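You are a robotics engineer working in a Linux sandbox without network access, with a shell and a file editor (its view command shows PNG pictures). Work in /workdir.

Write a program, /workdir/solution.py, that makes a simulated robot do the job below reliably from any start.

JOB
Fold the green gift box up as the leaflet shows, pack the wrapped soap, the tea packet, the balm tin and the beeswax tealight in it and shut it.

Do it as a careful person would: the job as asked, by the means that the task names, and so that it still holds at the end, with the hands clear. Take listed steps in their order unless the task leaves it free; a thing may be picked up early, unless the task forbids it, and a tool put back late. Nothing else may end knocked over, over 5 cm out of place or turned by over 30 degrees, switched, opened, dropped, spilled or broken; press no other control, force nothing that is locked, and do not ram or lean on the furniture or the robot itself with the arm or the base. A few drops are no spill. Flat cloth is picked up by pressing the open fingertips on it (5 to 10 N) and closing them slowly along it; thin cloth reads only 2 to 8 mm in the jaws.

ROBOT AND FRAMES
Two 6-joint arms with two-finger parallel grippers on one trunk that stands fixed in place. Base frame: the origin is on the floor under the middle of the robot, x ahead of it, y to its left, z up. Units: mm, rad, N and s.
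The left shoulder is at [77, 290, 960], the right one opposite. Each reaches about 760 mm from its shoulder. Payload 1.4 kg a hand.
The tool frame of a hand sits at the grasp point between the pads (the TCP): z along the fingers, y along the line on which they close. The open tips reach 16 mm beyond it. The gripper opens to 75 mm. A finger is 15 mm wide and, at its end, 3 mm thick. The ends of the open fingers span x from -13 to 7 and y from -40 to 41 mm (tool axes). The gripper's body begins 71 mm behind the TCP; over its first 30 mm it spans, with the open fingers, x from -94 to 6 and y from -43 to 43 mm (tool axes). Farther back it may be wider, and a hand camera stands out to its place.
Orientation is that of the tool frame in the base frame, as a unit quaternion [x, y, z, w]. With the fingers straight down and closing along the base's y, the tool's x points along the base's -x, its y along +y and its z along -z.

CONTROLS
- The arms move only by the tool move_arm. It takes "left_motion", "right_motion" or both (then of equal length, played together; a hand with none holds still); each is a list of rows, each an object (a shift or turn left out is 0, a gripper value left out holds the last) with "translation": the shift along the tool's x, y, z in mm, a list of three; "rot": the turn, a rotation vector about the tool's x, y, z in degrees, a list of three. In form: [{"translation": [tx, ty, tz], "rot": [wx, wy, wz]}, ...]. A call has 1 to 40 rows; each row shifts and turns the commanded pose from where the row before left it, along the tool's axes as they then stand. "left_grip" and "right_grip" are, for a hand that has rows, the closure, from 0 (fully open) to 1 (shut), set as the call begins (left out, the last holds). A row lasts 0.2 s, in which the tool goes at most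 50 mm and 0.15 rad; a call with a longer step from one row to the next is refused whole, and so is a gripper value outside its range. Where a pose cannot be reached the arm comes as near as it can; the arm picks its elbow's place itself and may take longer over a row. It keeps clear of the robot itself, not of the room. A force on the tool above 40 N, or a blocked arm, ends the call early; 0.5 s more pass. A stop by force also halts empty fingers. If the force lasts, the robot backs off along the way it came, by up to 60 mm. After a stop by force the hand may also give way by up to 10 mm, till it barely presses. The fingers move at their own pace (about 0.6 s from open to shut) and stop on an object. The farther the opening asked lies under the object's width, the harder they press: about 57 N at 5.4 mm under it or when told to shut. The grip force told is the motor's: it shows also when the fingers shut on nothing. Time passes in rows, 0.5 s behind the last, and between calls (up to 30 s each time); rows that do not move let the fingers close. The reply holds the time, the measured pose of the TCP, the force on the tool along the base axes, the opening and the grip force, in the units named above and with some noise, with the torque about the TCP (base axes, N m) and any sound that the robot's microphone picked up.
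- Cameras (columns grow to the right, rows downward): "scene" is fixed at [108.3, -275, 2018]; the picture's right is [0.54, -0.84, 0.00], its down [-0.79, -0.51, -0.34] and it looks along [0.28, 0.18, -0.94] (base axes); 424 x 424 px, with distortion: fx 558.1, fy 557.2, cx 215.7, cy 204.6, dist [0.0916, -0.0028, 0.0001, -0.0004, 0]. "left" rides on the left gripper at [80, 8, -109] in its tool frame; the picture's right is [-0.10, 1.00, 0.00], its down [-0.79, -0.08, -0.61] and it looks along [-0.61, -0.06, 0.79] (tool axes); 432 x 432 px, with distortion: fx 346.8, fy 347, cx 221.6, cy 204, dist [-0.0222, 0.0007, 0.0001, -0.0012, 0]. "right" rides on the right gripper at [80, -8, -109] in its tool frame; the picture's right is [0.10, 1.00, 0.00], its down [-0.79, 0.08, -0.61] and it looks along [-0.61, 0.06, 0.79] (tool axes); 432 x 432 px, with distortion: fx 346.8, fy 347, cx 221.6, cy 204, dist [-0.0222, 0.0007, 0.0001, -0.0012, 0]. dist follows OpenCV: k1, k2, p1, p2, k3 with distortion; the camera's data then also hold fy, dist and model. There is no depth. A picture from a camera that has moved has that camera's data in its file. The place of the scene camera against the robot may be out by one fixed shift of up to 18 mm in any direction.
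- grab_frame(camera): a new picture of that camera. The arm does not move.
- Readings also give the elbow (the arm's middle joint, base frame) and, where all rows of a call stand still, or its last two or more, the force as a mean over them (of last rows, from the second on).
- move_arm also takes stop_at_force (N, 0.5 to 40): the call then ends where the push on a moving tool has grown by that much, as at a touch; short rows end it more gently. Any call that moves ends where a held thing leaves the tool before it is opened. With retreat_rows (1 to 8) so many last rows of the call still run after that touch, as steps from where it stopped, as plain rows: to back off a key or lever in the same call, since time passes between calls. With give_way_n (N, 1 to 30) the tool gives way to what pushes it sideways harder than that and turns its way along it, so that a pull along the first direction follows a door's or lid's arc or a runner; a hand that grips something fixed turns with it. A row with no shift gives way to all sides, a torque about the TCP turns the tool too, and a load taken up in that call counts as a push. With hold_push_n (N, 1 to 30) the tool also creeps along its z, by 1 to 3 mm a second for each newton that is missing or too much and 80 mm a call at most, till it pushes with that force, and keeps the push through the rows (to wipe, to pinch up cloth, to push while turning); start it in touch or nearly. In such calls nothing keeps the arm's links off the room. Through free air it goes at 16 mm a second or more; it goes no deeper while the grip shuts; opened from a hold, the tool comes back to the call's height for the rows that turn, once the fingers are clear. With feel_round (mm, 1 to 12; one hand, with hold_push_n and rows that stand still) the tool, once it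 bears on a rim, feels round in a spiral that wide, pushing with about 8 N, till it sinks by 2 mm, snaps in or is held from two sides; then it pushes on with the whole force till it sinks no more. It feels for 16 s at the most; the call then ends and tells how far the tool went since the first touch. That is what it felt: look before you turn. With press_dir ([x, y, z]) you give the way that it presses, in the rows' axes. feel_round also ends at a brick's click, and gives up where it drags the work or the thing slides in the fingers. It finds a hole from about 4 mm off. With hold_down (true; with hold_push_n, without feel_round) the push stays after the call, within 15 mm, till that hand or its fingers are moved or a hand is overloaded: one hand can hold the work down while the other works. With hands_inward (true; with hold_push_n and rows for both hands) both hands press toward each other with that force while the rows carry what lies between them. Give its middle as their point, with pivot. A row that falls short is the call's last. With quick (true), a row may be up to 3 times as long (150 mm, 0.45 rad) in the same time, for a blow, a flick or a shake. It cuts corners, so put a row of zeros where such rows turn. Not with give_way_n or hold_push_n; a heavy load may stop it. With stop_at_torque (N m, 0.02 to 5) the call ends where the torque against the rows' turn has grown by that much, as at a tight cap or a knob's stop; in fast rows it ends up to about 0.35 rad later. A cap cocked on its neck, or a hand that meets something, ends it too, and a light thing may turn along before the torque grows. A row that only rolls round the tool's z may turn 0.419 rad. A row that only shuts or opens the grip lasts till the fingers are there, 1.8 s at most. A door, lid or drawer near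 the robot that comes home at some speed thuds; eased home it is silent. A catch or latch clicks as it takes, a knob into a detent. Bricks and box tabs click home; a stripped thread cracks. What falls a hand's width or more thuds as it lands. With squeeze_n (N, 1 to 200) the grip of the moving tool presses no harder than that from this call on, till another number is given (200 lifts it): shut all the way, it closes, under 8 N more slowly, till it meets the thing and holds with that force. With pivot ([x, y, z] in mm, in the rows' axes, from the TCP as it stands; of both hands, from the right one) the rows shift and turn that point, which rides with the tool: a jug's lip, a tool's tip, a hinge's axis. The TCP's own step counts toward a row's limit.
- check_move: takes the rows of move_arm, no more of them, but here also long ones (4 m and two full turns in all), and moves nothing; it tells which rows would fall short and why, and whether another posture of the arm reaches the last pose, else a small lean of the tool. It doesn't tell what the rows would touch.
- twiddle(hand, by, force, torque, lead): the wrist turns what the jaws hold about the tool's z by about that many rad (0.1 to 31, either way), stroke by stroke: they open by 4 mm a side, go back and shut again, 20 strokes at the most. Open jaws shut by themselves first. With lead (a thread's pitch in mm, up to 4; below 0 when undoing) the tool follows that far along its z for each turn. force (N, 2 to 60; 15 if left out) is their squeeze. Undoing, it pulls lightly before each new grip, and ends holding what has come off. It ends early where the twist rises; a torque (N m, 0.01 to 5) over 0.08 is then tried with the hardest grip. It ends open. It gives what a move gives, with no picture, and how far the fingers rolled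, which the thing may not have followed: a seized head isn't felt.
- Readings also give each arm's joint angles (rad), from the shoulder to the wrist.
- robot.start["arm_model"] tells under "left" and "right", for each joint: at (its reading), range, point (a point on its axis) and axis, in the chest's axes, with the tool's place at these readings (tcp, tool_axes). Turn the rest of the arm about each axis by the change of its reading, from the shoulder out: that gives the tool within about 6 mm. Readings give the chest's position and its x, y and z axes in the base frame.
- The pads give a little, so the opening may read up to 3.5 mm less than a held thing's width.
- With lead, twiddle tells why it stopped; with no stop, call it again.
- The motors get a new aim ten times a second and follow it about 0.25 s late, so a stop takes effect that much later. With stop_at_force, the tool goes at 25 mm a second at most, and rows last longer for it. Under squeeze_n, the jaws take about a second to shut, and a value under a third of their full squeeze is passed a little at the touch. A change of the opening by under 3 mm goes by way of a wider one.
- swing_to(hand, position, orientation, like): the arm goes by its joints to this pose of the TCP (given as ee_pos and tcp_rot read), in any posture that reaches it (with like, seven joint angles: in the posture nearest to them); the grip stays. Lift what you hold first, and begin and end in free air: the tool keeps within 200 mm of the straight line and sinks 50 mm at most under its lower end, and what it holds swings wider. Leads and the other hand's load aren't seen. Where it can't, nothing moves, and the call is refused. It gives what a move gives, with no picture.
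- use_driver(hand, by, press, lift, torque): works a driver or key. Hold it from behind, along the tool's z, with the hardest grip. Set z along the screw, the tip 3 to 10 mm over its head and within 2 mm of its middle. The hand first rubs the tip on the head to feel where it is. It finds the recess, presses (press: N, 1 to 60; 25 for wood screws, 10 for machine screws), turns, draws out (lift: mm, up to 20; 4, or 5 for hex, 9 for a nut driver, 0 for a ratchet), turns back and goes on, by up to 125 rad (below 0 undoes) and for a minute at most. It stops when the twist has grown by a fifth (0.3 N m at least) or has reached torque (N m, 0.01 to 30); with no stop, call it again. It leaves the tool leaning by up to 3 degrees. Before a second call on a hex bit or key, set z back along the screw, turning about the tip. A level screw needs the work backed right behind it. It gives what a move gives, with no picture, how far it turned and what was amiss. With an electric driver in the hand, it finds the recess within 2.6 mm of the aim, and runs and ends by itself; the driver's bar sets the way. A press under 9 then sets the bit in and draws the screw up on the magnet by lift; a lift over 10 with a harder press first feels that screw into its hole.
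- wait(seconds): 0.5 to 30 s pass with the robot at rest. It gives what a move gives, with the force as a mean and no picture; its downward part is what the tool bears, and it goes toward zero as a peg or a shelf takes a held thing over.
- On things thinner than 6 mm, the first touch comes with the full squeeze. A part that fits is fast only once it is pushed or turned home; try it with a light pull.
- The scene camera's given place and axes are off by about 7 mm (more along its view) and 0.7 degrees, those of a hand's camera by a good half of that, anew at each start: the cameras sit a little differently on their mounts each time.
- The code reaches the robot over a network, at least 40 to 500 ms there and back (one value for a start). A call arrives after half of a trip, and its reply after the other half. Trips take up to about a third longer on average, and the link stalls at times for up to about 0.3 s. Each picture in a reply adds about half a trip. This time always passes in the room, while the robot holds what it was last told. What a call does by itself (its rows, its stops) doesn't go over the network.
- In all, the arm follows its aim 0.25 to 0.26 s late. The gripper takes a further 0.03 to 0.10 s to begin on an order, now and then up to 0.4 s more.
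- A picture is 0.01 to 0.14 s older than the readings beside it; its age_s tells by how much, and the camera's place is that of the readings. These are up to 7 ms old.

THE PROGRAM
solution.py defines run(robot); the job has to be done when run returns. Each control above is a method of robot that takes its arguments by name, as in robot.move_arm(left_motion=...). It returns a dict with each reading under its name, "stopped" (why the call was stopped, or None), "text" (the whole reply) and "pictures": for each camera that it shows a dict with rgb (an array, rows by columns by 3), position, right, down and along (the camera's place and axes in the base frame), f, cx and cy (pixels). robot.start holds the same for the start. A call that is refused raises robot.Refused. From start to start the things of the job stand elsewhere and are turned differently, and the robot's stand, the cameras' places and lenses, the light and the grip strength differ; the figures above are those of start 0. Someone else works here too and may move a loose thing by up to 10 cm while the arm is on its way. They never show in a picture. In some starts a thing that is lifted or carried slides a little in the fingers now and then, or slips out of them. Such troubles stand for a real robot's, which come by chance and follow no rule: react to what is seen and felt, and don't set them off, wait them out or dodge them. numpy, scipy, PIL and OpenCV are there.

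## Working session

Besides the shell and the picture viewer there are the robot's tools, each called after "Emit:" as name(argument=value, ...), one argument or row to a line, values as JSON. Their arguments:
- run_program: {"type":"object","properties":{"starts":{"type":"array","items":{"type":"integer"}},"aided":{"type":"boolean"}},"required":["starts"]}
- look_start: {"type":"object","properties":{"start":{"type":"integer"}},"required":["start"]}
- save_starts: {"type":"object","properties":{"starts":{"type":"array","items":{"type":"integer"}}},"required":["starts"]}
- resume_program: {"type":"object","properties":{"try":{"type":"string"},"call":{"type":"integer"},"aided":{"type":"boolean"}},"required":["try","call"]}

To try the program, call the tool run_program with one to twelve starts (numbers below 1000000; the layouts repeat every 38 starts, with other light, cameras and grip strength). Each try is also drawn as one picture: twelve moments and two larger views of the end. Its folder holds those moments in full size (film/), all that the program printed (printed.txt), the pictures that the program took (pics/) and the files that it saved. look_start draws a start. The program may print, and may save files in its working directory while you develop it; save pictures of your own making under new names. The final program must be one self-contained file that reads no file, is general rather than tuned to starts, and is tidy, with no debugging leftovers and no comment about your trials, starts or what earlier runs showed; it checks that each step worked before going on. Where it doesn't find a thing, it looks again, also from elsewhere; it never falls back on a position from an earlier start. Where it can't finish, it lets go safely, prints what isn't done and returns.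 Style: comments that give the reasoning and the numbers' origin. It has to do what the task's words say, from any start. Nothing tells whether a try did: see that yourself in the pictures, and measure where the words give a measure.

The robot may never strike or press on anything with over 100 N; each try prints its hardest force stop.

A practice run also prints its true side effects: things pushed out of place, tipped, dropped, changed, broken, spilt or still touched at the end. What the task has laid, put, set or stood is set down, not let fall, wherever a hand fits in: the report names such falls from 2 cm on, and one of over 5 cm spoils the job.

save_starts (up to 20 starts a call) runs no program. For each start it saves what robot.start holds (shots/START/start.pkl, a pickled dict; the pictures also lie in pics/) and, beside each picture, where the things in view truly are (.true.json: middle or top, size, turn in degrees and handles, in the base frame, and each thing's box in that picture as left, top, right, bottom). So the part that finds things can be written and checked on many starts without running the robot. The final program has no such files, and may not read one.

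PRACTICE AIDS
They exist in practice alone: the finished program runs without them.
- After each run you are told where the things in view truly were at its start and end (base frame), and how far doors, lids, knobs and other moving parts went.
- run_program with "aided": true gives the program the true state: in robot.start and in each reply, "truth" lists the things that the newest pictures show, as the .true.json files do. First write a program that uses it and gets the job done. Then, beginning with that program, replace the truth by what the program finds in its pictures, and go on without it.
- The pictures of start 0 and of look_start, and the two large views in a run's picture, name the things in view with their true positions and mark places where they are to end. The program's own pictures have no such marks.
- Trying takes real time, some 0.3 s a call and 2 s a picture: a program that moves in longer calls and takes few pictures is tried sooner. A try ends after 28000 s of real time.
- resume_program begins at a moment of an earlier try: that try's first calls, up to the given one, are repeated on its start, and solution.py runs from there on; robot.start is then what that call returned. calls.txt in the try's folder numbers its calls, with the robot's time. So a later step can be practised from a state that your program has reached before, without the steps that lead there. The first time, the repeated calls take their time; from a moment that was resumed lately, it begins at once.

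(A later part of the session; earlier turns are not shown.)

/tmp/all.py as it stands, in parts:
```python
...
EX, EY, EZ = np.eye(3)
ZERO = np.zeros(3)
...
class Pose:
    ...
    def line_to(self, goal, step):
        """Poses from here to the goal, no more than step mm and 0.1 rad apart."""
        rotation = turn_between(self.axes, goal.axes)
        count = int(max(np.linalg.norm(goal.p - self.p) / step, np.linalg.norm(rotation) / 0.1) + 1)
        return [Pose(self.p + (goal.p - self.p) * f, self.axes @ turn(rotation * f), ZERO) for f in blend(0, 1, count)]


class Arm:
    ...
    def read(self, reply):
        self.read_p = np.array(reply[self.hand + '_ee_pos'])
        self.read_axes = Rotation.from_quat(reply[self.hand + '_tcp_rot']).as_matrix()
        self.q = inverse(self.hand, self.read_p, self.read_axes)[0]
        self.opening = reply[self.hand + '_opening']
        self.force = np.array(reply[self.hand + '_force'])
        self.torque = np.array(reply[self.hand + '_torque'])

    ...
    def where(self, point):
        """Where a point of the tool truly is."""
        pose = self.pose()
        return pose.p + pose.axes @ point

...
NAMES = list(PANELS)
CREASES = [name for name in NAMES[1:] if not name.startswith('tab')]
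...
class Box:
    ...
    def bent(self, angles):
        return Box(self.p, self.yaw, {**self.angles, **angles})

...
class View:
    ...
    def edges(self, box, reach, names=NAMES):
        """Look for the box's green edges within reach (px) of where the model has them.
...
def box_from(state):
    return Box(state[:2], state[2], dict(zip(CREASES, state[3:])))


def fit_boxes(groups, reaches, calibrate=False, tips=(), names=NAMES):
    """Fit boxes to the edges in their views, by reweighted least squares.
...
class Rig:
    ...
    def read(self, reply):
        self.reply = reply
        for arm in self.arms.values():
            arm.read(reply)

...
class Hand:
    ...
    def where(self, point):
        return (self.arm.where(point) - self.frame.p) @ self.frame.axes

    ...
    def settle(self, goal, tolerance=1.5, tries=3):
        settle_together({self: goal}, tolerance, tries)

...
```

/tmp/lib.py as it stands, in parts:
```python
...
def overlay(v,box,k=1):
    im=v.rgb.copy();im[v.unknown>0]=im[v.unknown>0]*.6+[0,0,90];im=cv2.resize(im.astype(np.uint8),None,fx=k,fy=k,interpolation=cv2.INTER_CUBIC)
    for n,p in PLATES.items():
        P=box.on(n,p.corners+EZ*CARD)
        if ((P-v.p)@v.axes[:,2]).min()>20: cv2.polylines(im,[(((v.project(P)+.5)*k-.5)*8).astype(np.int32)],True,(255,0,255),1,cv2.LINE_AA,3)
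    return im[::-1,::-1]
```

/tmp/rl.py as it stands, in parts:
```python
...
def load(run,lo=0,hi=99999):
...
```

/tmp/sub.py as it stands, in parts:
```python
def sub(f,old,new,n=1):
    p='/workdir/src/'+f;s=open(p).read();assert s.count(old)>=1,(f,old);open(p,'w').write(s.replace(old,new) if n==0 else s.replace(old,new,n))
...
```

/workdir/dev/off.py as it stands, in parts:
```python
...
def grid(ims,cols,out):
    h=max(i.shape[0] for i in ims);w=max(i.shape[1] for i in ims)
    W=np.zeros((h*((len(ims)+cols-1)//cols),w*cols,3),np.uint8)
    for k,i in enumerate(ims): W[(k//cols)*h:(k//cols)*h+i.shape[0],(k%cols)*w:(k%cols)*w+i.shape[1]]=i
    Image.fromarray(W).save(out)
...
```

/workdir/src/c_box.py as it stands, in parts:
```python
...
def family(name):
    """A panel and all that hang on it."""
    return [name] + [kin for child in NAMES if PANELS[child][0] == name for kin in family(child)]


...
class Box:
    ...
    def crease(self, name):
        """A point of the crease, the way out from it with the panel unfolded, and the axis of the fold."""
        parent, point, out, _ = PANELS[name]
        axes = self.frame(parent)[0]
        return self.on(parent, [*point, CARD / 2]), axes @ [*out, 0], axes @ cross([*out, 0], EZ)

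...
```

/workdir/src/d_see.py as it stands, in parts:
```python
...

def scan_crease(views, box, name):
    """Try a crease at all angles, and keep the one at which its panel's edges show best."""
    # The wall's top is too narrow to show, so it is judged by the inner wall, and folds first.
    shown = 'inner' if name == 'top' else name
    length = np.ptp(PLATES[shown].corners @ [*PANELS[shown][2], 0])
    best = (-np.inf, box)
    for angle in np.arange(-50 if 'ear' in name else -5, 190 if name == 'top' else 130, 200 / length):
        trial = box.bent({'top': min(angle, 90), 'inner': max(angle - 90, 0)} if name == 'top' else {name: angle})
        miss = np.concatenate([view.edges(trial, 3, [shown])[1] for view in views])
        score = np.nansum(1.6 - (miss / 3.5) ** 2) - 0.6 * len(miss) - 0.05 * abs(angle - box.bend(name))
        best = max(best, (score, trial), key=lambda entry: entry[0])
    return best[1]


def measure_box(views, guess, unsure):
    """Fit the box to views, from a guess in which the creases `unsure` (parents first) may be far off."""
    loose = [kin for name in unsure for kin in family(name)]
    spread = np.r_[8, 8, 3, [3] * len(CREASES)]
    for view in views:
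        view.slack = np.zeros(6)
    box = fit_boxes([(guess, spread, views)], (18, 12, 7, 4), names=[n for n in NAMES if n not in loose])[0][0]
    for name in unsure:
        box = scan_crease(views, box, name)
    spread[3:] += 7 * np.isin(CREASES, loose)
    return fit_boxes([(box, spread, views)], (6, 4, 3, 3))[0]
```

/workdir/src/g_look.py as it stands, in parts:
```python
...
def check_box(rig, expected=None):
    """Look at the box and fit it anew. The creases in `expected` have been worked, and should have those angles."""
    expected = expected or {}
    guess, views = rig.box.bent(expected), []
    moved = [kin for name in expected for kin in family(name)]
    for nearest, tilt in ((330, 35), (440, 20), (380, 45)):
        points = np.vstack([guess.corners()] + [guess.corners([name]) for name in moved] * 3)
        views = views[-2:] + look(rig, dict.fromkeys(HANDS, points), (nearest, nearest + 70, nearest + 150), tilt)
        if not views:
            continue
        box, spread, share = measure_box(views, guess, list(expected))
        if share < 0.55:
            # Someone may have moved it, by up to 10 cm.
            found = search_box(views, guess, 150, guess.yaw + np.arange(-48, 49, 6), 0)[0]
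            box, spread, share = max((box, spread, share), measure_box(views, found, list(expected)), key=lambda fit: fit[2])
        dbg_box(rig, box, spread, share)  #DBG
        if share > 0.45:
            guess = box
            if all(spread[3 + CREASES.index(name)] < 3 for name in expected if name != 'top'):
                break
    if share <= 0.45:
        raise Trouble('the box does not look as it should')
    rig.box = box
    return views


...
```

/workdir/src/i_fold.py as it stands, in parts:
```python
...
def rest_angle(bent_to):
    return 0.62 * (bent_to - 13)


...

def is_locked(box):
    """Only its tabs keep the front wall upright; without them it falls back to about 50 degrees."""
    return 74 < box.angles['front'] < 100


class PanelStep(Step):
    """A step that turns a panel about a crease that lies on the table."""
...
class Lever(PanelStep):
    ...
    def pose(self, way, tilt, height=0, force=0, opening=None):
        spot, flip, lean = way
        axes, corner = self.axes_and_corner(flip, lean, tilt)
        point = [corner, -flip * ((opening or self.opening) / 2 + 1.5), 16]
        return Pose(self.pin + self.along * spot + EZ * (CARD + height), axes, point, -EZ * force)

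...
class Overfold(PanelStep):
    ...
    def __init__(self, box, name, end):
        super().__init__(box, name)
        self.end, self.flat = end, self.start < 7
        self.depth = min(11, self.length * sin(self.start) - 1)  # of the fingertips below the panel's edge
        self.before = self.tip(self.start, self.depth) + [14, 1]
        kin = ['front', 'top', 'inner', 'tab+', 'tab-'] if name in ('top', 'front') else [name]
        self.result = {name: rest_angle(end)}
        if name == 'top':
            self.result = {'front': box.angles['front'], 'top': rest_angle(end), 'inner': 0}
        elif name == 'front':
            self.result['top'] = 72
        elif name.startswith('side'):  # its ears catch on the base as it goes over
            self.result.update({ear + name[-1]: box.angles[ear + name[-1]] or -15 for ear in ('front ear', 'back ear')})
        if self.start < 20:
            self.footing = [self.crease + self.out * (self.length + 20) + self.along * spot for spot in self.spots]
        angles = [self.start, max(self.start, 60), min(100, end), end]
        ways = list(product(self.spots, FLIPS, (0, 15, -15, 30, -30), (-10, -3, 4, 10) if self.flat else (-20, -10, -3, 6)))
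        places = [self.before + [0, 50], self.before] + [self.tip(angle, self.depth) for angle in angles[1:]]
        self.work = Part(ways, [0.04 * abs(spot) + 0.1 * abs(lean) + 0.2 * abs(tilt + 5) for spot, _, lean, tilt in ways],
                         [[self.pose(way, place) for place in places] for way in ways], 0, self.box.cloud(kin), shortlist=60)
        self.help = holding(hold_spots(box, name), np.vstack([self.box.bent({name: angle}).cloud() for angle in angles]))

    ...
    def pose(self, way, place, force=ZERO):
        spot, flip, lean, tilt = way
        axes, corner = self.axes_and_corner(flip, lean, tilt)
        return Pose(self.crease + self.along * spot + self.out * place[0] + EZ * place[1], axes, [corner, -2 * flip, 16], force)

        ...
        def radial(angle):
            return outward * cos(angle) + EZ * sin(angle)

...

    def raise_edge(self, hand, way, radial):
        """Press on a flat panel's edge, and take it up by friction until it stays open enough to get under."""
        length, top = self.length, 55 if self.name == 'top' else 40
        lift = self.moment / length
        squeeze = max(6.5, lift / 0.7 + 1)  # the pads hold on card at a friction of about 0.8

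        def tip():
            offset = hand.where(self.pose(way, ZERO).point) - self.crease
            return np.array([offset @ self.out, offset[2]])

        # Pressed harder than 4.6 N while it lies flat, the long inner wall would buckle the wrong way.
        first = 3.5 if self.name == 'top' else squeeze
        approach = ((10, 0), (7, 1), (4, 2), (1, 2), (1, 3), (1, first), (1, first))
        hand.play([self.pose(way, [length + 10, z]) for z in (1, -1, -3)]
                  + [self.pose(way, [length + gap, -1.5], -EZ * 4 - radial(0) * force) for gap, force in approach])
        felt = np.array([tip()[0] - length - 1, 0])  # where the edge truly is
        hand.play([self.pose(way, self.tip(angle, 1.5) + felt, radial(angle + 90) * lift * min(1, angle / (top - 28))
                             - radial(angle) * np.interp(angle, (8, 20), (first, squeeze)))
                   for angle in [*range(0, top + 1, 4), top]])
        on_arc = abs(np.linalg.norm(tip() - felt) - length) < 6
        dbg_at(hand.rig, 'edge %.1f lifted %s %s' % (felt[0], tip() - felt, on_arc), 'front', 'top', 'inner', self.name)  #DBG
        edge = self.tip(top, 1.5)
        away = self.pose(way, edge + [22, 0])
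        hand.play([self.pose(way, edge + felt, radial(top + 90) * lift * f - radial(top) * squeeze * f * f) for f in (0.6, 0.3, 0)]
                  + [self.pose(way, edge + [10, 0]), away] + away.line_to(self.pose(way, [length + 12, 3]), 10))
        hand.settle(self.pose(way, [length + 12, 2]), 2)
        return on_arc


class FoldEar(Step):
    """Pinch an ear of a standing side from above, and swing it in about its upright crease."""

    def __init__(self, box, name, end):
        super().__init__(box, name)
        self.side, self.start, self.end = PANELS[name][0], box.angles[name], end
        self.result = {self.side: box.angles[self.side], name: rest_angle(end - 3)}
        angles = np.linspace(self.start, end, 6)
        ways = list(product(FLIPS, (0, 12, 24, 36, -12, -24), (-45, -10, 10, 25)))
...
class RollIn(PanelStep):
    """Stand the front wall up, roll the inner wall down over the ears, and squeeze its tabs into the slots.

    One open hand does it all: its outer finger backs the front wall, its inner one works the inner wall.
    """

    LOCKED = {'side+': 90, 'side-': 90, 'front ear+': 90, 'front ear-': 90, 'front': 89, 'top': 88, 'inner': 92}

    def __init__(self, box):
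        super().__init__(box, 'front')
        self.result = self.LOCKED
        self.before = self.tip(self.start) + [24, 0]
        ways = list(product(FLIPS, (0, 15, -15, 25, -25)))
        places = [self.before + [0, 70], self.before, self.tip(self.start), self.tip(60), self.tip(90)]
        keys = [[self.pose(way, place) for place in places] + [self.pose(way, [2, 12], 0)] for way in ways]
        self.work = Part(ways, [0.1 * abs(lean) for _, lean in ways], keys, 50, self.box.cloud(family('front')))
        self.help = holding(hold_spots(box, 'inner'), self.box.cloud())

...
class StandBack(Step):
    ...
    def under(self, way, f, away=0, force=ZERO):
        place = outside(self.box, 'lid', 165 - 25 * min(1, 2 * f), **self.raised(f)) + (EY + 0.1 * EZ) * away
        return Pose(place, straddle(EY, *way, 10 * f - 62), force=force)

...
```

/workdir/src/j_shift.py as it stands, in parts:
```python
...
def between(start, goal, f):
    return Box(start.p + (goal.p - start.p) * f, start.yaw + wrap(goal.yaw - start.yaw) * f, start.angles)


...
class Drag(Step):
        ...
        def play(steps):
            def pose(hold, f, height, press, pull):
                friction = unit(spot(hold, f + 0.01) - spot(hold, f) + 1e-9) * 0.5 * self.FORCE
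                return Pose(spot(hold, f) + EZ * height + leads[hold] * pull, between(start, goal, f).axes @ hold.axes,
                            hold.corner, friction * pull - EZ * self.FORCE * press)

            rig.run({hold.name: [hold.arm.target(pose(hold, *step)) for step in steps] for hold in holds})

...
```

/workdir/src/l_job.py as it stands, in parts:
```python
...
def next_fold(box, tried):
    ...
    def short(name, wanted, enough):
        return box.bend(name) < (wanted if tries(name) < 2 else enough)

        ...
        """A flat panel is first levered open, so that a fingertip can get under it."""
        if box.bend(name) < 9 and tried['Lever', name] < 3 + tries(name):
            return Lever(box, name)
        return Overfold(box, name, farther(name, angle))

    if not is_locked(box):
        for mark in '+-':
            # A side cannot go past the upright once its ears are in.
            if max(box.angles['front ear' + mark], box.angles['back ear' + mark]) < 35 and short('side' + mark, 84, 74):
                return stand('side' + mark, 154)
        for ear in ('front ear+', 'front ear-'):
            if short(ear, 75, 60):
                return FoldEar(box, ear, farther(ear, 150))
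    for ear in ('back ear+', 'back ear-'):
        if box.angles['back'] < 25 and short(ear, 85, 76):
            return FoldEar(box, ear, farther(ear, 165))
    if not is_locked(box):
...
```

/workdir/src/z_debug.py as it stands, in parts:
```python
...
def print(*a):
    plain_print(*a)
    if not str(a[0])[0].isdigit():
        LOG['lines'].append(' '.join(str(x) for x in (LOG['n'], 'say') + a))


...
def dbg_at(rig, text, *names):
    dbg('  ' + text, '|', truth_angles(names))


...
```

```bash
cd /workdir; rm src/z_x.py; cat /tmp/rl.py; cat /tmp/lib.py; cat /tmp/sub.py; ls runs | tail -30; grep -n "RollIn" runs/059*/lines.txt runs/060*/lines.txt | head -20
```

```text
# load views of a run: load('060_start1') -> L, list of views (with .n, .truth, .S)
exec(open('/tmp/lib.py').read())
def load(run,lo=0,hi=99999):
    L=pickle.load(open(f'/workdir/runs/{run}/log.pkl','rb'));M=dict(L['moves']);V=[]
    S0=L['states'][min(L['states'])]
    F=sorted((f for f in glob.glob(f'/workdir/runs/{run}/pics/*.json') if '/000_' not in f),key=lambda f:int(f.split('/')[-1].split('_')[0]))
    assert len(F)==len(L['snaps']),(len(F),len(L['snaps']))
    for s,f in zip(L['snaps'],F):
        if not lo<=s['n']<=hi: continue
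        h=s['hand'];S=L['states'][max([k for k in L['states'] if k<=s['n']] or [min(L['states'])])]
        a=Arm(h,M[max(k for k in M if k<=s['n'])]);a.errors=S['errors'][h]
        c=Camera.__new__(Camera);vars(c).update(S['cams'][h],arm=a)
        f=[f]
        pic=json.load(open(f[0]));pic['rgb']=np.array(Image.open(f[0][:-4]+'png').convert('RGB'))
        v=View(c,pic,s['in_the_way']);v.play=s['play'];v.place();v.mask();v.n,v.truth,v.S,v.hand=s['n'],s['truth'],S,h;V.append(v)
    return L,V
import os;os.environ['OMP_NUM_THREADS']='1'
import sys,glob,json,pickle,time
from PIL import Image
for f in sorted(glob.glob('/workdir/src/[a-y]_*.py')): exec(compile(open(f).read(),f,'exec'))
np.set_printoptions(precision=2,suppress=True,linewidth=200)
def grid(ims,cols,out='/tmp/m.png'):
    h=max(i.shape[0] for i in ims);w=max(i.shape[1] for i in ims)
    W=np.zeros((h*((len(ims)+cols-1)//cols),w*cols,3),np.uint8)
    for k,i in enumerate(ims): W[(k//cols)*h:(k//cols)*h+i.shape[0],(k%cols)*w:(k%cols)*w+i.shape[1]]=i
    Image.fromarray(W).save(out)
def oldviews(run,start=None):
    L=pickle.load(open(f'/workdir/runs/{run}/log.pkl','rb'))
    st=dict(L[0]['r'],pictures=L[0]['pics']) if start is None else pickle.load(open(f'/workdir/shots/{start}/start.pkl','rb'))
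    A={h:Arm(h,st) for h in HANDS};V=[];C={h:Camera(A[h],st['pictures'][h]) for h in HANDS}
    for l in L[1:]:
        if 'left_ee_pos' in l['r']:
            for h in HANDS: A[h].read(l['r']);A[h].command=l['qc'][h]
        h=l['tag'][5:]
        if h in HANDS: v=View(C[h],l['pics'][h],A[OTHER[h]].balls_now());v.n=l['n'];v.truth={t['name']:t for t in l['r'].get('truth',[])};V.append(v)
    return A,V
def overlay(v,box,k=1):
    im=v.rgb.copy();im[v.unknown>0]=im[v.unknown>0]*.6+[0,0,90];im=cv2.resize(im.astype(np.uint8),None,fx=k,fy=k,interpolation=cv2.INTER_CUBIC)
    for n,p in PLATES.items():
        P=box.on(n,p.corners+EZ*CARD)
        if ((P-v.p)@v.axes[:,2]).min()>20: cv2.polylines(im,[(((v.project(P)+.5)*k-.5)*8).astype(np.int32)],True,(255,0,255),1,cv2.LINE_AA,3)
    return im[::-1,::-1]
def sub(f,old,new,n=1):
    p='/workdir/src/'+f;s=open(p).read();assert s.count(old)>=1,(f,old);open(p,'w').write(s.replace(old,new) if n==0 else s.replace(old,new,n))
def between(f,a,b,new):
    p='/workdir/src/'+f;s=open(p).read();i=s.index(a);j=s.index(b,i) if b else len(s);open(p,'w').write(s[:i]+new+s[j:])
057_start1
057_start10
057_start12
057_start2
057_start3
057_start4
057_start5
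057_start6
057_start7
057_start8
057_start9
058_start19
059_start0
059_start1
059_start11
059_start16
059_start2
059_start3
059_start30
059_start4
059_start5
059_start7
060_start1
060_start3
060_start5
060_start7
061_start13
061_start5
061_start7
061_start8
runs/059_start1/lines.txt:186:437 plan RollIn front 9 ('right', (-1, 25), ((0, 95, 3.0), 54))
runs/059_start1/lines.txt:199:468 plan RollIn front 4 ('right', (-1, 25), ((0, 110, 3.0), 54))
runs/059_start1/lines.txt:210:496 plan RollIn front 3 ('right', (-1, 15), ((0, 95, 3.0), 54))
runs/059_start1/lines.txt:222:525 plan RollIn front -2 ('right', (-1, 25), ((0, 95, 3.0), 54))
runs/059_start11/lines.txt:233:572 plan RollIn front 8 ('left', (1, -25), ((0, 110, 3.0), 38))
runs/059_start16/lines.txt:184:434 plan RollIn front 9 ('right', (-1, 25), ((0, 95, 3.0), 54))
runs/059_start16/lines.txt:199:465 plan RollIn front 3 ('right', (-1, 25), ((0, 110, 3.0), 2))
runs/059_start16/lines.txt:210:493 plan RollIn front 3 ('right', (-1, 15), ((0, 110, 3.0), 49))
runs/059_start16/lines.txt:222:523 plan RollIn front -2 ('right', (-1, 25), ((0, 95, 3.0), 54))
runs/059_start16/lines.txt:234:551 plan RollIn front -2 ('right', (-1, 15), ((0, 110, 3.0), 5))
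runs/059_start2/lines.txt:243:563 plan RollIn front 6 ('right', (-1, 25), ((0, 110, 3.0), 49))
runs/059_start2/lines.txt:258:596 plan RollIn front 1 ('right', (-1, 25), ((0, 110, 3.0), 49))
runs/059_start2/lines.txt:272:627 plan RollIn front -4 ('right', (-1, 15), ((0, 110, 3.0), 5))
runs/059_start2/lines.txt:286:659 plan RollIn front -3 ('right', (-1, 25), ((0, 110, 3.0), 57))
runs/059_start2/lines.txt:300:691 plan RollIn front -4 ('right', (-1, 15), ((0, 95, 3.0), 54))
runs/059_start2/lines.txt:314:721 plan RollIn front -10 ('right', (-1, 25), ((0, 95, 3.0), 54))
runs/059_start2/lines.txt:350:790 plan RollIn front 1 ('right', (1, -15), ((0, 110, 3.0), 57))
runs/059_start3/lines.txt:206:497 plan RollIn front 5 ('right', (-1, 25), ((0, 110, 3.0), 5))
runs/059_start3/lines.txt:219:534 plan RollIn front 2 ('right', (-1, 15), ((0, 110, 3.0), 5))
runs/059_start3/lines.txt:229:561 plan RollIn front -2 ('right', (-1, 15), ((0, 110, 3.0), 5))
```

```bash
cd /workdir; grep -n "click" runs/059*/lines.txt runs/060*/lines.txt | head; for r in 060_start1 060_start5 060_start7; do echo $r; grep -n -A40 "plan RollIn" runs/$r/lines.txt | grep -E "plan|box|squeezed|heard|say" | cut -c1-250 | head -12; done
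```

```text
runs/059_start1/lines.txt:216:514   heard: click, click
runs/059_start16/lines.txt:193:454   heard: click, click
runs/059_start7/lines.txt:252:596   heard: click, click
060_start1
060_start5
060_start7
```

```bash
cd /workdir; sed -n 184,215p runs/059_start16/lines.txt | cut -c1-260; cat > /tmp/lk.py <<'E'
exec(open('/tmp/rl.py').read())
L,V=load('059_start16',455,466)
print([v.n for v in V])
f=[f for f in L['fits'] if 455<=f['n']<=466][0]
T=f['truth'];b=box_from(f['fit'])
b=b.bent({n:T[n]['now'] for n in CREASES if n in T})
(b2,sp,sh),=fit_boxes([(b,np.r_[8,8,3,[1]*len(CREASES)],V[:2])],(12,7,4,3,3))
print(sh,{n:round(b2.angles[n]) for n in CREASES})
ims=[]
for v in V[:2]:
    panel,miss,_=v.edges(b2,3)
    print({NAMES[k]:(int((np.abs(miss[panel==k])<1.5).sum()),int((panel==k).sum())) for k in set(panel)})
    ims+= [cv2.resize(v.rgb.astype(np.uint8),None,fx=2,fy=2,interpolation=cv2.INTER_CUBIC)[::-1,::-1],overlay(v,b2,2)]
grid(ims,2)
E
python3 /tmp/lk.py
```

```text
434 plan RollIn front 9 ('right', (-1, 25), ((0, 95, 3.0), 54))
436   confirm 0.88 [-0.  -0.5  0. ] 0.4 137
445   upright | front 91 top 72 inner 9 front ear+ 101 front ear- 97 side+ 86 side- 86
447   down 3 N tip 49 | front 90 top 90 inner 12 front ear+ 91 front ear- 90
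448   down 3 N tip 41 | front 90 top 98 inner 18 front ear+ 90 front ear- 90
449   down 3 N tip 34 | front 90 top 99 inner 25 front ear+ 90 front ear- 90
450   down 3 N tip 22 | front 90 top 99 inner 38 front ear+ 90 front ear- 90
451   down 3 N tip 11 | front 90 top 98 inner 46 front ear+ 90 front ear- 90
453   squeezed 8.4 | front 90 top 72 inner 109
454   heard: click, click
454   opened | front 89 top 85 inner 94
459 box 0.66 [ 411. -139.] 14 front 88 top 90 inner 98 side+ 89 side- 89 front ear+ 90 front ear- 90 | off [ 1. -0.] -0 top=85 inner=94
462 box 0.66 [ 411. -139.] 14 front 88 top 24 inner 97 side+ 89 side- 89 front ear+ 87 front ear- 85 | off [1. 0.] -0 top=85 front ear-=90
465 box 0.56 [ 411. -139.] 14 front 87 top 65 inner 53 side+ 90 side- 89 front ear+ 90 front ear- 100 | off [1. 0.] -0 top=85 inner=94 front ear-=90
465   state 463 cpu 184
465 plan RollIn front 3 ('right', (-1, 25), ((0, 110, 3.0), 2))
467   confirm 0.50 [-0.2 -1.6  0. ] 0.2 200
476   upright | front 90 top 85 inner 94 front ear+ 90 front ear- 90 side+ 90 side- 90
478   down 3 N tip 38 | front 89 top 86 inner 93 front ear+ 90 front ear- 90
479   down 3 N tip 17 | front 89 top 87 inner 93 front ear+ 90 front ear- 90
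481   squeezed 9.1 | front 90 top 88 inner 93
482   opened | front 89 top 88 inner 91
487 box 0.63 [ 411. -138.] 14 front 88 top 88 inner 99 side+ 89 side- 89 front ear+ 90 front ear- 90 | off [ 1. -1.] -1 inner=91
490 box 0.60 [ 411. -138.] 14 front 88 top 32 inner 66 side+ 89 side- 89 front ear+ 87 front ear- 87 | off [ 1. -1.] -1 top=88 inner=91
493 box 0.57 [ 411. -138.] 14 front 89 top 48 inner 80 side+ 90 side- 89 front ear+ 90 front ear- 87 | off [ 1. -1.] -1 top=88 inner=91
493   state 491 cpu 198
493 plan RollIn front 3 ('right', (-1, 15), ((0, 110, 3.0), 49))
495   confirm 0.46 [-0. -1.  0.] 0.3 195
505   upright | front 90 top 88 inner 91 front ear+ 90 front ear- 90 side+ 90 side- 90
507   down 3 N tip 37 | front 89 top 89 inner 90 front ear+ 90 front ear- 90
508   down 3 N tip 20 | front 89 top 90 inner 90 front ear+ 90 front ear- 90
509   down 3 N tip 10 | front 89 top 90 inner 90 front ear+ 90 front ear- 90Traceback (most recent call last):
  File "/tmp/lk.py", line 2, in <module>
    L,V=load('059_start16',455,466)
        ~~~~^^^^^^^^^^^^^^^^^^^^^^^
  File "<string>", line 7, in load
AssertionError: (0, 166)
```

```bash
cd /workdir; ls runs/059_start16 runs/059_start7 runs/060_start1; ls runs/059_start16/pics | head -3; ls runs/059_start7/pics | wc -l; df -h . | tail -1; du -sh runs
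```

```text
runs/059_start16:
calls.txt
film.png
lines.txt
log.pkl
printed.txt
solution.py

runs/059_start7:
calls.txt
film.png
lines.txt
log.pkl
printed.txt
solution.py

runs/060_start1:
calls.txt
film
film.png
lines.txt
log.pkl
pics
printed.txt
solution.py
0
/dev/vda        252G  2.2G   79G   3% /
545M	runsls: cannot access 'runs/059_start16/pics': No such file or directory
ls: cannot access 'runs/059_start7/pics': No such file or directory
```

```bash
cd /workdir; cat > /tmp/ed.py <<'E'
exec(open('/tmp/sub.py').read())
between('i_fold.py','    def raise_edge(self','class FoldEar','''    def raise_edge(self, hand, way, radial):
        """Press on a flat panel's edge, and take it up by friction until it stays open enough to get under."""
        length, top = self.length, 62 if self.name == 'top' else 40
        lift = self.moment / length
        squeeze = max(6.5, lift / 0.7 + 1)  # the pads hold on card at a friction of about 0.8

        def tip():
            offset = hand.where(self.pose(way, ZERO).point) - self.crease
            return np.array([offset @ self.out, offset[2]])

        def lifting(angle):
            force = radial(angle + 90) * lift * min(1, angle / (top - 15)) - radial(angle) * np.interp(angle, (0, 12), (squeeze + 0.5, squeeze))
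            return self.pose(way, self.tip(angle, 1.5) + felt, force)

        # The fingertip slides in along the table, so part of the push goes into friction at first.
        approach = ((8, 0.15), (5, 0.4), (2, 0.6), (1, 0.8), (1, 1), (1, 1), (1, 1))
        hand.play([self.pose(way, [length + 10, z]) for z in (1, -1, -3)]
                  + [self.pose(way, [length + gap, -1.5], -EZ * 3 - radial(0) * (squeeze + 0.5) * share) for gap, share in approach])
        felt = np.array([np.clip(tip()[0] - length - 1, -5, 3), 0])  # where the edge truly is
        for angles in ((0, 3, 6, 10, 14, 18, 22, 22), [*range(26, top + 1, 4), top]):
            hand.play([lifting(angle) for angle in angles])
            angle = angles[-1]
            # Without the edge to stop it, the push carries the fingertip 15 mm and more toward the crease.
            held = np.linalg.norm(tip() - felt) > length - 8
            dbg_at(hand.rig, 'edge %.1f lifted %s %s' % (felt[0], tip() - felt, held), 'front', 'top', 'inner', self.name)  #DBG
            if not held:
                break
        edge = self.tip(angle, 1.5)
        away = self.pose(way, edge + [22, 3])
        hand.play([self.pose(way, edge + felt, lifting(angle).force * share) for share in (0.6, 0.3, 0)]
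                  + [self.pose(way, edge + [10, 3]), away] + away.line_to(self.pose(way, [length + 12, 3]), 10))
        hand.settle(self.pose(way, [length + 12, 2]), 2)
        return held


''')
sub('i_fold.py',"(-10, -3, 4, 10) if self.flat","(-3, 4, -10, 10) if self.flat")
sub('i_fold.py',"0.2 * abs(tilt + 5) for spot","0.2 * abs(tilt + 5 - 4 * self.flat) for spot")
sub('i_fold.py',"self.result = {'front': box.angles['front'], 'top': rest_angle(end), 'inner': 0}","self.result = {'front': box.angles['front'], 'top': rest_angle(end)}")
sub('i_fold.py','''def is_locked(box):
    """Only its tabs keep the front wall upright; without them it falls back to about 50 degrees."""
    return 74 < box.angles['front'] < 100


''','')
sub('i_fold.py',"""    LOCKED = {'side+': 90, 'side-': 90, 'front ear+': 90, 'front ear-': 90, 'front': 89, 'top': 88, 'inner': 92}

""","")
sub('i_fold.py',"self.result = self.LOCKED","self.result = {'front': 89, **LOCKED}")
open('/workdir/src/c_box.py','a').write('''
''')
s=open('/workdir/src/c_box.py').read().rstrip('\n')+'''


# What follows from the front wall's being locked. Most of it is then hidden.
LOCKED = {'side+': 90, 'side-': 90, 'front ear+': 90, 'front ear-': 90, 'top': 88, 'inner': 92}


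def is_locked(box):
    """Only its tabs keep the front wall upright; without them it falls back to about 50 degrees."""
    return 76 < box.angles['front'] < 100

'''
open('/workdir/src/c_box.py','w').write(s)
between('d_see.py','def measure_box(',None,'''def measure_box(views, guess, unsure):
    """Fit the box to views, from a guess in which the creases `unsure` (parents first) may be far off."""
    loose = [kin for name in unsure for kin in family(name)]
    spread = np.r_[8, 8, 3, [3] * len(CREASES)]
    for view in views:
        view.slack = np.zeros(6)
    placed = fit_boxes([(guess, spread, views)], (18, 12, 7, 4), names=[n for n in NAMES if n not in loose])[0][0]
    spread[3:] += 7 * np.isin(CREASES, loose)
    fits = []
    # The front wall is hard to tell from the inner wall that covers it, so it is also tried just as expected.
    for skipped in ['front', None][:1 + ('front' in unsure)][::-1] if 'front' in unsure else [None]:
        box = placed
        for name in unsure:
            if name not in (skipped, 'inner') and not (name in LOCKED and is_locked(box)):
                box = scan_crease(views, box, name)
        fixed = np.r_[[False] * 3, np.isin(CREASES, list(LOCKED) * is_locked(box))]
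        box = box.bent(LOCKED) if is_locked(box) else box
        fits.append(fit_boxes([(box, np.where(fixed, 0.5, spread), views)], (6, 4, 3, 3))[0])
    return max(fits, key=lambda fit: fit[2])

''')
sub('d_see.py',"for skipped in ['front', None][:1 + ('front' in unsure)][::-1] if 'front' in unsure else [None]:","for skipped in [None] + ['front'] * ('front' in unsure):")
sub('d_see.py',"list(LOCKED) * is_locked(box))","list(LOCKED) * bool(is_locked(box)))")
sub('d_see.py',"\n\n\n\ndef scan_crease","\n\n\ndef scan_crease")
sub('g_look.py',"if name != 'top'):","if name not in ('top', 'inner')):")
sub('l_job.py',"short('side' + mark, 84, 74)","short('side' + mark, 80, 74)")
E
python3 /tmp/ed.py; sed -n 1,130p src/j_shift.py
```

```text
# ---------------------------------------------------------------- shifting the box

def between(start, goal, f):
    return Box(start.p + (goal.p - start.p) * f, start.yaw + wrap(goal.yaw - start.yaw) * f, start.angles)


def stages(start, goal, count=3):
    return [between(start, goal, f) for f in np.linspace(0, 1, count)]


def shift_of(start, goal):
    """The farthest that either end of the box moves (mm)."""
    return max(np.linalg.norm(goal.at(0, y, 0) - start.at(0, y, 0)) for y in (-100, 230))


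class Drag(Step):
    """Slide the card along with shut fingertips pressed on it: the pads hold better than the table does.

    Two hands can turn it too. One hand alone, near the middle, only draws it along.
    """

    FORCE = 8.0
    OVERSHOOT = 1.22  # the card creeps under the pads, and follows about four fifths of the way
    meetings = [(k, k, 0) for k in (0, 1, 2, 4)]

    def __init__(self, box, hands):
        super().__init__(box, 'box')

        def pressing(rows, shortlist):
            spots = [(self.FORCE, x, y, CARD) for x in (-45, 0, 45) for y in rows if lies_flat(box, y)]
            return holding(spots, self.box.cloud(), shortlist)

        self.work = pressing((150, 190, 225) if hands == 2 else (20, 95), 30)
        self.help = pressing((-95, -30, 20), 100) if hands == 2 else None

    def perform(self, rig, plan, goal):
        holds = [Hold(rig, name, way) for name, way in ((plan.hand, plan.way), (OTHER[plan.hand], plan.other_way)) if way]
        rig.travel({**HOME, **{hold.name: hold.pose(50).within(rig.box) for hold in holds}}, dict.fromkeys(HANDS, 0))
        confirm_box(rig, plan.hand)
        start, leads = rig.box, {hold: ZERO for hold in holds}

        def spot(hold, f):
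            return between(start, goal, f).at(*hold.spot)

        def play(steps):
            def pose(hold, f, height, press, pull):
                friction = unit(spot(hold, f + 0.01) - spot(hold, f) + 1e-9) * 0.5 * self.FORCE
                return Pose(spot(hold, f) + EZ * height + leads[hold] * pull, between(start, goal, f).axes @ hold.axes,
                            hold.corner, friction * pull - EZ * self.FORCE * press)

            rig.run({hold.name: [hold.arm.target(pose(hold, *step)) for step in steps] for hold in holds})

        def misses(f):
            return np.array([spot(hold, f) - hold.arm.where(hold.corner) for hold in holds]) * [1, 1, 0]

        play([(0, height, 0, 0) for height in (38, 26, 16, 10, 6, 3, 0, -2)] + [(0, 0, press, 0) for press in (0.4, 0.8, 1)])
        at_first = misses(0)
        marks = blend(0, 1, int(shift_of(start, goal) / 7) + 2)
        for part in np.split(marks, range(10, len(marks), 10)) + [[1, 1, 1]] * 3:
            play([(f, 0, 1, 1) for f in part])
            behind = misses(part[-1]) - at_first
            dbg('  drag %.2f' % part[-1], *behind[:, :2])  #DBG
            if part[-1] == 1 and np.abs(behind).max() < 5:
                break
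            leads = {hold: np.clip(leads[hold] + 0.7 * miss, -30, 30) for hold, miss in zip(holds, behind)}
        play([(1, 0, share, share ** 2) for share in (0.7, 0.4, 0.1)] + [(1, height, 0, 0) for height in (10, 30, 50, 70)])


class Tow(Step):
    """Once the front wall is locked it is stiff enough to be a handle."""

    OVERSHOOT = 1.0

    def __init__(self, box):
        super().__init__(box, 'box')
        ways = list(product((0, -35, 35), FLIPS, (0, 15, -15, 30, -30)))
        self.work = Part(ways, [0.05 * abs(x) + 0.1 * abs(lean) for x, _, lean in ways],
                         [[self.pose(way, lift) for lift in (0, 60)] for way in ways], 30, self.box.cloud(family('front')))

    def pose(self, way, lift=0):
        return Pose([way[0], -65, 30 + lift], straddle(EY, *way[1:], 0))

    def perform(self, rig, plan, goal):
        hand, _ = self.take_up(rig, plan, self.pose(plan.way, 60), 30)
        grip, start = self.pose(plan.way), rig.box
        hand.settle(self.pose(plan.way, 45), 2.5)
        hand.glide(grip, 8)
        hand.settle(grip, 2)
        if not 4 < hand.pinch(grip, 30) < 14:
            raise Trouble('the front wall is not in the fingers')
        hand = Hand(rig, plan.hand)
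        hand.play([grip.within(box) for box in stages(start, goal, int(shift_of(start, goal) / 10) + 3)])
        hand.frame = goal
        hand.settle(grip, 3, 2)
        hand.play([self.pose(plan.way, lift) for lift in (0, 0, 0, 10, 25, 45, 65)], 30, squeeze_n=200)


def box_clearance(rig, boxes):
    """Room (mm) between the box at these places and the other things on the table."""
    cloud = Box(ZERO, 0, boxes[0].angles).cloud()
    return min(rig.room.distance(box.p + cloud @ box.axes.T).min() for box in boxes)


def ground_of(boxes):
    """Points of the box that are low enough to meet a gift, at all these places."""
    cloud = Box(ZERO, 0, boxes[0].angles).cloud()
    return np.vstack([box.p + cloud[cloud[:, 2] < 25] @ box.axes.T for box in boxes])


def gifts_in_the_way(rig, start, goal):
    """Loose gifts that the box would sweep along, or that would lie too near it at the goal."""
    sweep, there = ground_of(stages(start, goal, 7)[1:]), ground_of([goal])
    return [gift for gift in loose_gifts(rig)
            if gift.side_distance(sweep).min() < 12 or gift.side_distance(there).min() < 30]


def best_place(rig, steps, floor):
    """The place for the box that suits the next step, and as many as may be of those after it.

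    Each step that can be done there saves a shift of the box, and counts 8; a gift
    that has to make room costs 4. Gives the place and the next step's score.
    """
    box, facing = rig.box, 180 * round(rig.box.yaw / 180)
    least = min(20, box_clearance(rig, [box]))
    places = [Box((x, y), facing + yaw, box.angles)
              for x in np.arange(max(rig.room.near + 45, 310), 570, 30) for y in range(-300, 301, 50)
              for yaw in range(-30, 31, 15)]
    places = [place for place in places if abs(place.at(0, 80, 0)[1]) < 210
              and box_clearance(rig, [place]) >= 20 and box_clearance(rig, stages(box, place, 5)) >= least - 5]
```

```bash
cd /workdir; sed -n 130,175p src/j_shift.py; cat src/f_rig.py
```

```text
              and box_clearance(rig, [place]) >= 20 and box_clearance(rig, stages(box, place, 5)) >= least - 5]
    scores = {place: steps[0].plan(rig, [place], [], floor).score for place in places}
    values = {place: score - 0.01 * shift_of(box, place) - 4 * len(gifts_in_the_way(rig, box, place))
              for place, score in scores.items() if score > floor}
    if not values:
        return box, NO_PLAN.score
    going = [place for place in values if scores[place] > GOOD + 2]
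    for step in steps[1:]:
        going = sorted(going, key=values.get, reverse=True)[:40]
        later = {place: step.plan(rig, [place], [], GOOD + 2).score for place in going}
        going = [place for place in going if later[place] > GOOD + 2]
        for place in going:
            values[place] += 8 + 0.3 * min(later[place], 4)
    place = max(values, key=values.get)
    dbg('best place', place.p[:2], place.yaw, '%.0f value %.0f' % (scores[place], values[place]), 'of', len(places), len(values))  #DBG
    return place, scores[place]


def shift_box(rig, goal):
    """Take the box to a place, in as few pulls as the arms' reach allows."""
    for _ in range(4):
        for gift in gifts_in_the_way(rig, rig.box, goal):
            park(rig, gift.name, ground_of(stages(rig.box, goal, 7)))
        box = rig.box
        if is_locked(box):
            options = [(Tow(box), goal, 0)]
        else:
            options = [(Drag(box, 2), goal, 0), (Drag(box, 1), Box(goal.p, box.yaw, box.angles), 14)]
        pulls = [(step, between(box, end, f), cost + 20 * (1 - f)) for step, end, cost in options for f in (1, 0.6, 0.3)]
        pulls = [(step.plan(rig, stages(box, between(box, end, step.OVERSHOOT)), loose_gifts(rig)), step, end, cost)
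                 for step, end, cost in pulls
                 if shift_of(box, end) > 15 and box_clearance(rig, [end]) > min(10, box_clearance(rig, [box]))]
        plan, step, end, _ = max(pulls, key=lambda pull: pull[0].score - pull[3], default=(NO_PLAN,) * 4)
        dbg('shift', plan[:4], 'to', getattr(end, 'p', 0), getattr(end, 'yaw', 0))  #DBG
        if plan.score < WORST:
            raise Trouble('there is no way to shift the box')
        step.perform(rig, plan, between(box, end, step.OVERSHOOT))
        rig.box = end
        check_box(rig)
        if shift_of(rig.box, goal) < 25:
            return

# ---------------------------------------------------------------- moving

JAWS = 75.0  # the gripper's widest opening
ROOM_FRAME = Box(ZERO, 0)


def pointing_down(lean, toward=0, roll=0):
    """Tool axes with the fingers down, and then swung out by lean toward a heading."""
    return spin(toward) @ turn(EY * (180 - lean) * DEG) @ spin(roll)


HOME = {hand: Pose([290, 330 * SIDE[hand], 960], pointing_down(5), ZERO) for hand in HANDS}


def gift_gaps(balls, gift):
    return (gift.distance(balls[..., :3]) - balls[..., 3] - 3).min(-1)


class Rig:
    """The robot, and what is known of the things before it."""

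    def __init__(self, robot):
        self.robot, self.reply = robot, robot.start
        self.arms = {hand: Arm(hand, robot.start) for hand in HANDS}
        self.cameras = {hand: Camera(self.arms[hand], robot.start['pictures'][hand]) for hand in HANDS}
        self.room, self.box, self.gifts = Room(), None, {}
        self.tried = Counter()  # how often each step, and each way of doing one, has been tried
        self.expected = {}  # the angles that the step at hand should leave

    def read(self, reply):
        self.reply = reply
        for arm in self.arms.values():
            arm.read(reply)

    def run(self, targets, openings=None, **options):
        """Play joint targets on one arm or both; the shorter list waits at its end."""
        count, hitches = max(map(len, targets.values())), 0
        paths = {hand: path + path[-1:] * (count - len(path)) for hand, path in targets.items()}
        grips = {hand + '_grip': 1 - width / JAWS for hand, width in (openings or {}).items()}
        for hand in openings or {}:
            self.arms[hand].pinching = False
        while any(paths.values()):
            idle = {hand: np.r_[arm.aim, arm.lead] for hand, arm in self.arms.items() if hand not in paths and arm.lead.any()}
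            rows = {hand + '_motion': self.arms[hand].rows(path[:40]) for hand, path in paths.items()}
            try:
                self.read(self.robot.move_arm(**rows, **grips, **options))
            except self.robot.Refused as refusal:
                self.recover_commands(paths)
                raise Trouble(refusal) from None
            stop = self.reply['stopped']
            grips = grips if stop else {}
            hitch = re.search(r'row (\d+)', stop) if stop else re.search(r'out of reach.*?row (\d+)', self.reply['text'])
            done = min(int(hitch[1]), 40, max(map(len, paths.values()))) - 1 if hitch else 0 if stop else 40
            paths = {hand: path[done:] for hand, path in paths.items()}
            hitches += bool(stop or hitch)
            if stop:
                for arm in self.arms.values():
                    arm.forget_command(arm.trim)
                if hitches > 2 or not self.is_harmless(stop, paths):
                    raise Stopped(stop.split(';')[0])
                # A stop takes the push off both hands; build it up again, and go on.
                paths.update({hand: [target] * len(next(iter(paths.values()))) for hand, target in idle.items()})
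                paths = {hand: [path[0] * np.repeat([1, share], 6) for share in (0, 0.3, 0.6, 0.85)] + path
                         for hand, path in paths.items()}
            elif hitch:
                self.recover_commands(paths)
                if hitches > 2:
                    raise CutShort('the robot cut a move short')

    def is_harmless(self, stop, paths):
        """Whether a stop came of a fingertip's tap on the table, or of card passing between open jaws."""
        if 'held thing' in stop:
            return not any(arm.pinching for arm in self.arms.values())
        return 'force' in stop and all(np.linalg.norm(forward(hand, path[0][:6])[0] - self.arms[hand].read_p) < 12
                                       for hand, path in paths.items())

    def recover_commands(self, hands):
        """Rows that were cut short leave the command unknown; a swing to where the hand is sets it anew."""
        for hand in hands:
            self.arms[hand].forget_command(self.arms[hand].trim)
            try:
                self.read(self.robot.swing_to(hand=hand, position=self.reply[hand + '_ee_pos'],
                                              orientation=self.reply[hand + '_tcp_rot'],
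                                              like=self.reply[hand + '_joint angles']))
            except self.robot.Refused:
                pass

    def snap(self, hand):
        picture = self.robot.grab_frame(camera=hand)['pictures'][hand]
        view = View(self.cameras[hand], picture, self.arms[OTHER[hand]].balls_now())
        view.mask(self.gifts.values())
        return view

    def clearance(self, balls, gifts, cloud=None):
        """Room to spare (mm) between an arm and all but the other arm, for one set of balls or an array of sets.

        The stand fills x < 165, |y| < 420, z < 860, and the shoulders are posts on it; these and
        the mapped things are given 12 mm. Table and box count only when the box's cloud is given.
        """
        balls = np.delete(balls, np.s_[UPPER:UPPER + 5], -2)
        centres, radii = balls[..., :3], balls[..., 3]
        beyond = np.stack([centres[..., 0] - 165, np.abs(centres[..., 1]) - 420, centres[..., 2] - 860], -1)
        posts = np.linalg.norm([centres[..., 0] - 65, np.abs(centres[..., 1]) - 300, np.maximum(centres[..., 2] - 1000, 0)], axis=0) - 50
        gaps = np.min([np.linalg.norm(np.maximum(beyond, 0), axis=-1), posts, self.room.distance(centres)], 0) - 12
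        gaps[..., MOTOR] = np.minimum(gaps[..., MOTOR], centres[..., MOTOR, 2] - TABLE - 55)  # above the box's walls
        if cloud is not None:
            gaps = np.min([gaps, centres[..., 2] - TABLE - 3, cloud.query(centres, distance_upper_bound=90)[0] - 2], 0)
        return np.min([(gaps - radii).min(-1)] + [gift_gaps(balls, gift) for gift in gifts], 0)

    def route(self, hand, goal, opening, other=None):
        """Targets that take a hand to a pose through free air, and its balls along them.

        If the other arm's balls are given, the way leads round those too.
        """
        arm = self.arms[hand]
        cloud = self.box and cKDTree(self.box.cloud())
        start, end, home = arm.aim, arm.target(goal)[:6], arm.target(HOME[hand])[:6]

        def raised(q, lift, drawn_in=0):
            p, tool = arm.true(q)[:2]
            for back in drawn_in + np.array([0, 30, 60, 100, -50]):
                above, slack = arm.solve(p + EZ * lift + unit((arm.origin - p) * [1, 1, 0]) * back, tool)[:2]
                if slack > 0.08:
                    return above
            return q

        def balls_at(q):
            p, tool, points, _ = arm.true(q)
            return np.vstack([arm.balls(p, tool, points, opening), np.c_[p + arm.load @ tool.T, [2] * len(arm.load)]])

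        detours = [(30,), (70,), (140,), (220,), (50, 100), (110, 180)]
        best = (-np.inf,)
        for stops in ([], *([raised(start, *detour), raised(end, *detour)] for detour in detours),
                      [raised(start, 90), home, raised(end, 90)], [home]):
            corners = [start, *stops, end]
            path = [target for a, b in zip(corners, corners[1:]) for target in arm.joint_line(a, b)]
            joints = [start] + [target[:6] for target in path]
            balls = np.array([balls_at(start)] + [balls_at(q) for a, b in zip(joints, joints[1:]) for q in blend(a, b, 2)])
            gaps = self.clearance(balls, self.gifts.values(), cloud)
            if other is not None:
                gaps = np.minimum(gaps, [ball_gap(own, other) - 12 for own in balls])
            wanted = min(gaps[0], gaps[-1], 18) - 2
            if gaps.min() > best[0] + 2:
                best = gaps.min(), path, balls[::2]
            if gaps.min() >= wanted:
                break
        if best[0] < min(gaps[0], gaps[-1] * (other is None), 0) - 6:
            raise Trouble('no free way for the %s hand' % hand)
        return best[1:]

    def travel(self, goals, openings=None, detour=True):
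        """Take one hand or both to poses: at once if they keep clear of each other, else in turn."""
        openings = openings or {}
        widths = {hand: max(arm.opening, openings.get(hand, 0)) for hand, arm in self.arms.items()}
        now = {hand: arm.balls_now() for hand, arm in self.arms.items()}
        paths, balls = {}, {hand: [now[hand]] for hand in HANDS}

        def go(first):
            for hand in goals:
                self.arms[hand].trim[:] = 0
            self.run({hand: [np.r_[self.arms[hand].aim, np.zeros(6)]] * waits(hand, first) + path
                      for hand, path in paths.items()}, openings)

        def waits(hand, first):
            return len(paths[first]) if first and hand != first else 0

        for hand, goal in goals.items():
            paths[hand], balls[hand] = self.route(hand, goal, widths[hand])
        wanted = max(12, min(30, *(ball_gap(balls['left'][k], balls['right'][k]) - 3 for k in (0, -1))))
        for first in (None, *goals):
            moments = range(sum(map(len, paths.values())) + 1)
            if all(ball_gap(*(balls[hand][np.clip(k - waits(hand, first), 0, len(balls[hand]) - 1)] for hand in HANDS))
                   >= wanted for k in moments):
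                return go(first)
        for first in goals:
            try:
                paths[first], there = self.route(first, goals[first], widths[first], now[OTHER[first]])
                for second in goals.keys() - {first}:
                    paths[second] = self.route(second, goals[second], widths[second], there[-1])[0]
            except Trouble:
                continue
            return go(first)
        dbg('  travel by way of home', detour)  #DBG
        if not detour:
            raise Trouble("the hands are in each other's way")
        self.travel(HOME, detour=False)
        self.travel(goals, openings, detour=False)

    def let_go(self):
        """Ease the fingers open, and draw low hands back the way they point."""
        low = {hand: arm.pose() for hand, arm in self.arms.items() if arm.where(TIP)[2] < TABLE + 130}
        for distance in (0, 70):
            targets = {}
            for hand, pose in low.items():
                arm = self.arms[hand]
                arm.trim[:] = 0
                back = unit(EZ - pose.axes[:, 2]) * distance
                targets[hand] = [arm.target(pose.moved(back * f)) for f in blend(0, 1, 6)]
            widths = {hand: min(self.arms[hand].opening + 14, JAWS) for hand in low if self.arms[hand].opening > 1}
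            try:
                if targets:
                    self.run(targets, None if distance else widths, squeeze_n=200)
            except Trouble:
                pass  # a stop has taken the strain off as well


class Hand:
    """An arm that is given poses, and tells places, in the frame of the thing it works on."""

    def __init__(self, rig, name, frame=ROOM_FRAME):
        self.rig, self.name, self.arm, self.frame = rig, name, rig.arms[name], frame

    def target(self, pose):
        return self.arm.target(pose.within(self.frame))

    def where(self, point):
        return (self.arm.where(point) - self.frame.p) @ self.frame.axes

    def play(self, poses, opening=None, **options):
        play_together({self: poses}, None if opening is None else {self.name: opening}, **options)

    def glide(self, goal, step=12):
        """Go to a pose in a straight line."""
        poses = self.arm.aimed_pose().line_to(goal.within(self.frame), step)
        self.rig.run({self.name: [self.arm.target(pose) for pose in poses]})

    def settle(self, goal, tolerance=1.5, tries=3):
        settle_together({self: goal}, tolerance, tries)

    def pinch(self, pose, force):
        """Shut the jaws on something with a force (N), and tell how thick it is."""
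        self.play([pose] * 7, 0, squeeze_n=force)
        self.arm.pinching = True
        return self.arm.opening

    def untrim(self):
        self.arm.trim[:] = 0


def play_together(poses, openings=None, **options):
    targets = {hand.name: [hand.target(pose) for pose in path] for hand, path in poses.items()}
    next(iter(poses)).rig.run(targets, openings, **options)


def settle_together(goals, tolerance, tries):
    """Friction leaves the joints short of their aim; nudge them until the fingertips are within tolerance (mm)."""
    for _ in range(tries):
        moves = {}
        for hand, goal in goals.items():
            twisted = np.linalg.norm(turn_between(hand.arm.pose().axes, hand.frame.axes @ goal.axes)) > 0.015
            miss = hand.where(TIP) - goal.p - goal.axes @ TIP
            # Friction alone shows as up to about 8 N; beyond that the hand rests on something.
            resting = miss[2] > 0 and hand.arm.force[2] + sum(force[2] for _, force in goal.pushes) > 9
            if not resting and (twisted or np.linalg.norm(miss) > tolerance):
                hand.arm.correct(hand.target(goal))
                moves[hand] = [goal] * 2
        if not moves:
            return
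        play_together(moves)
```

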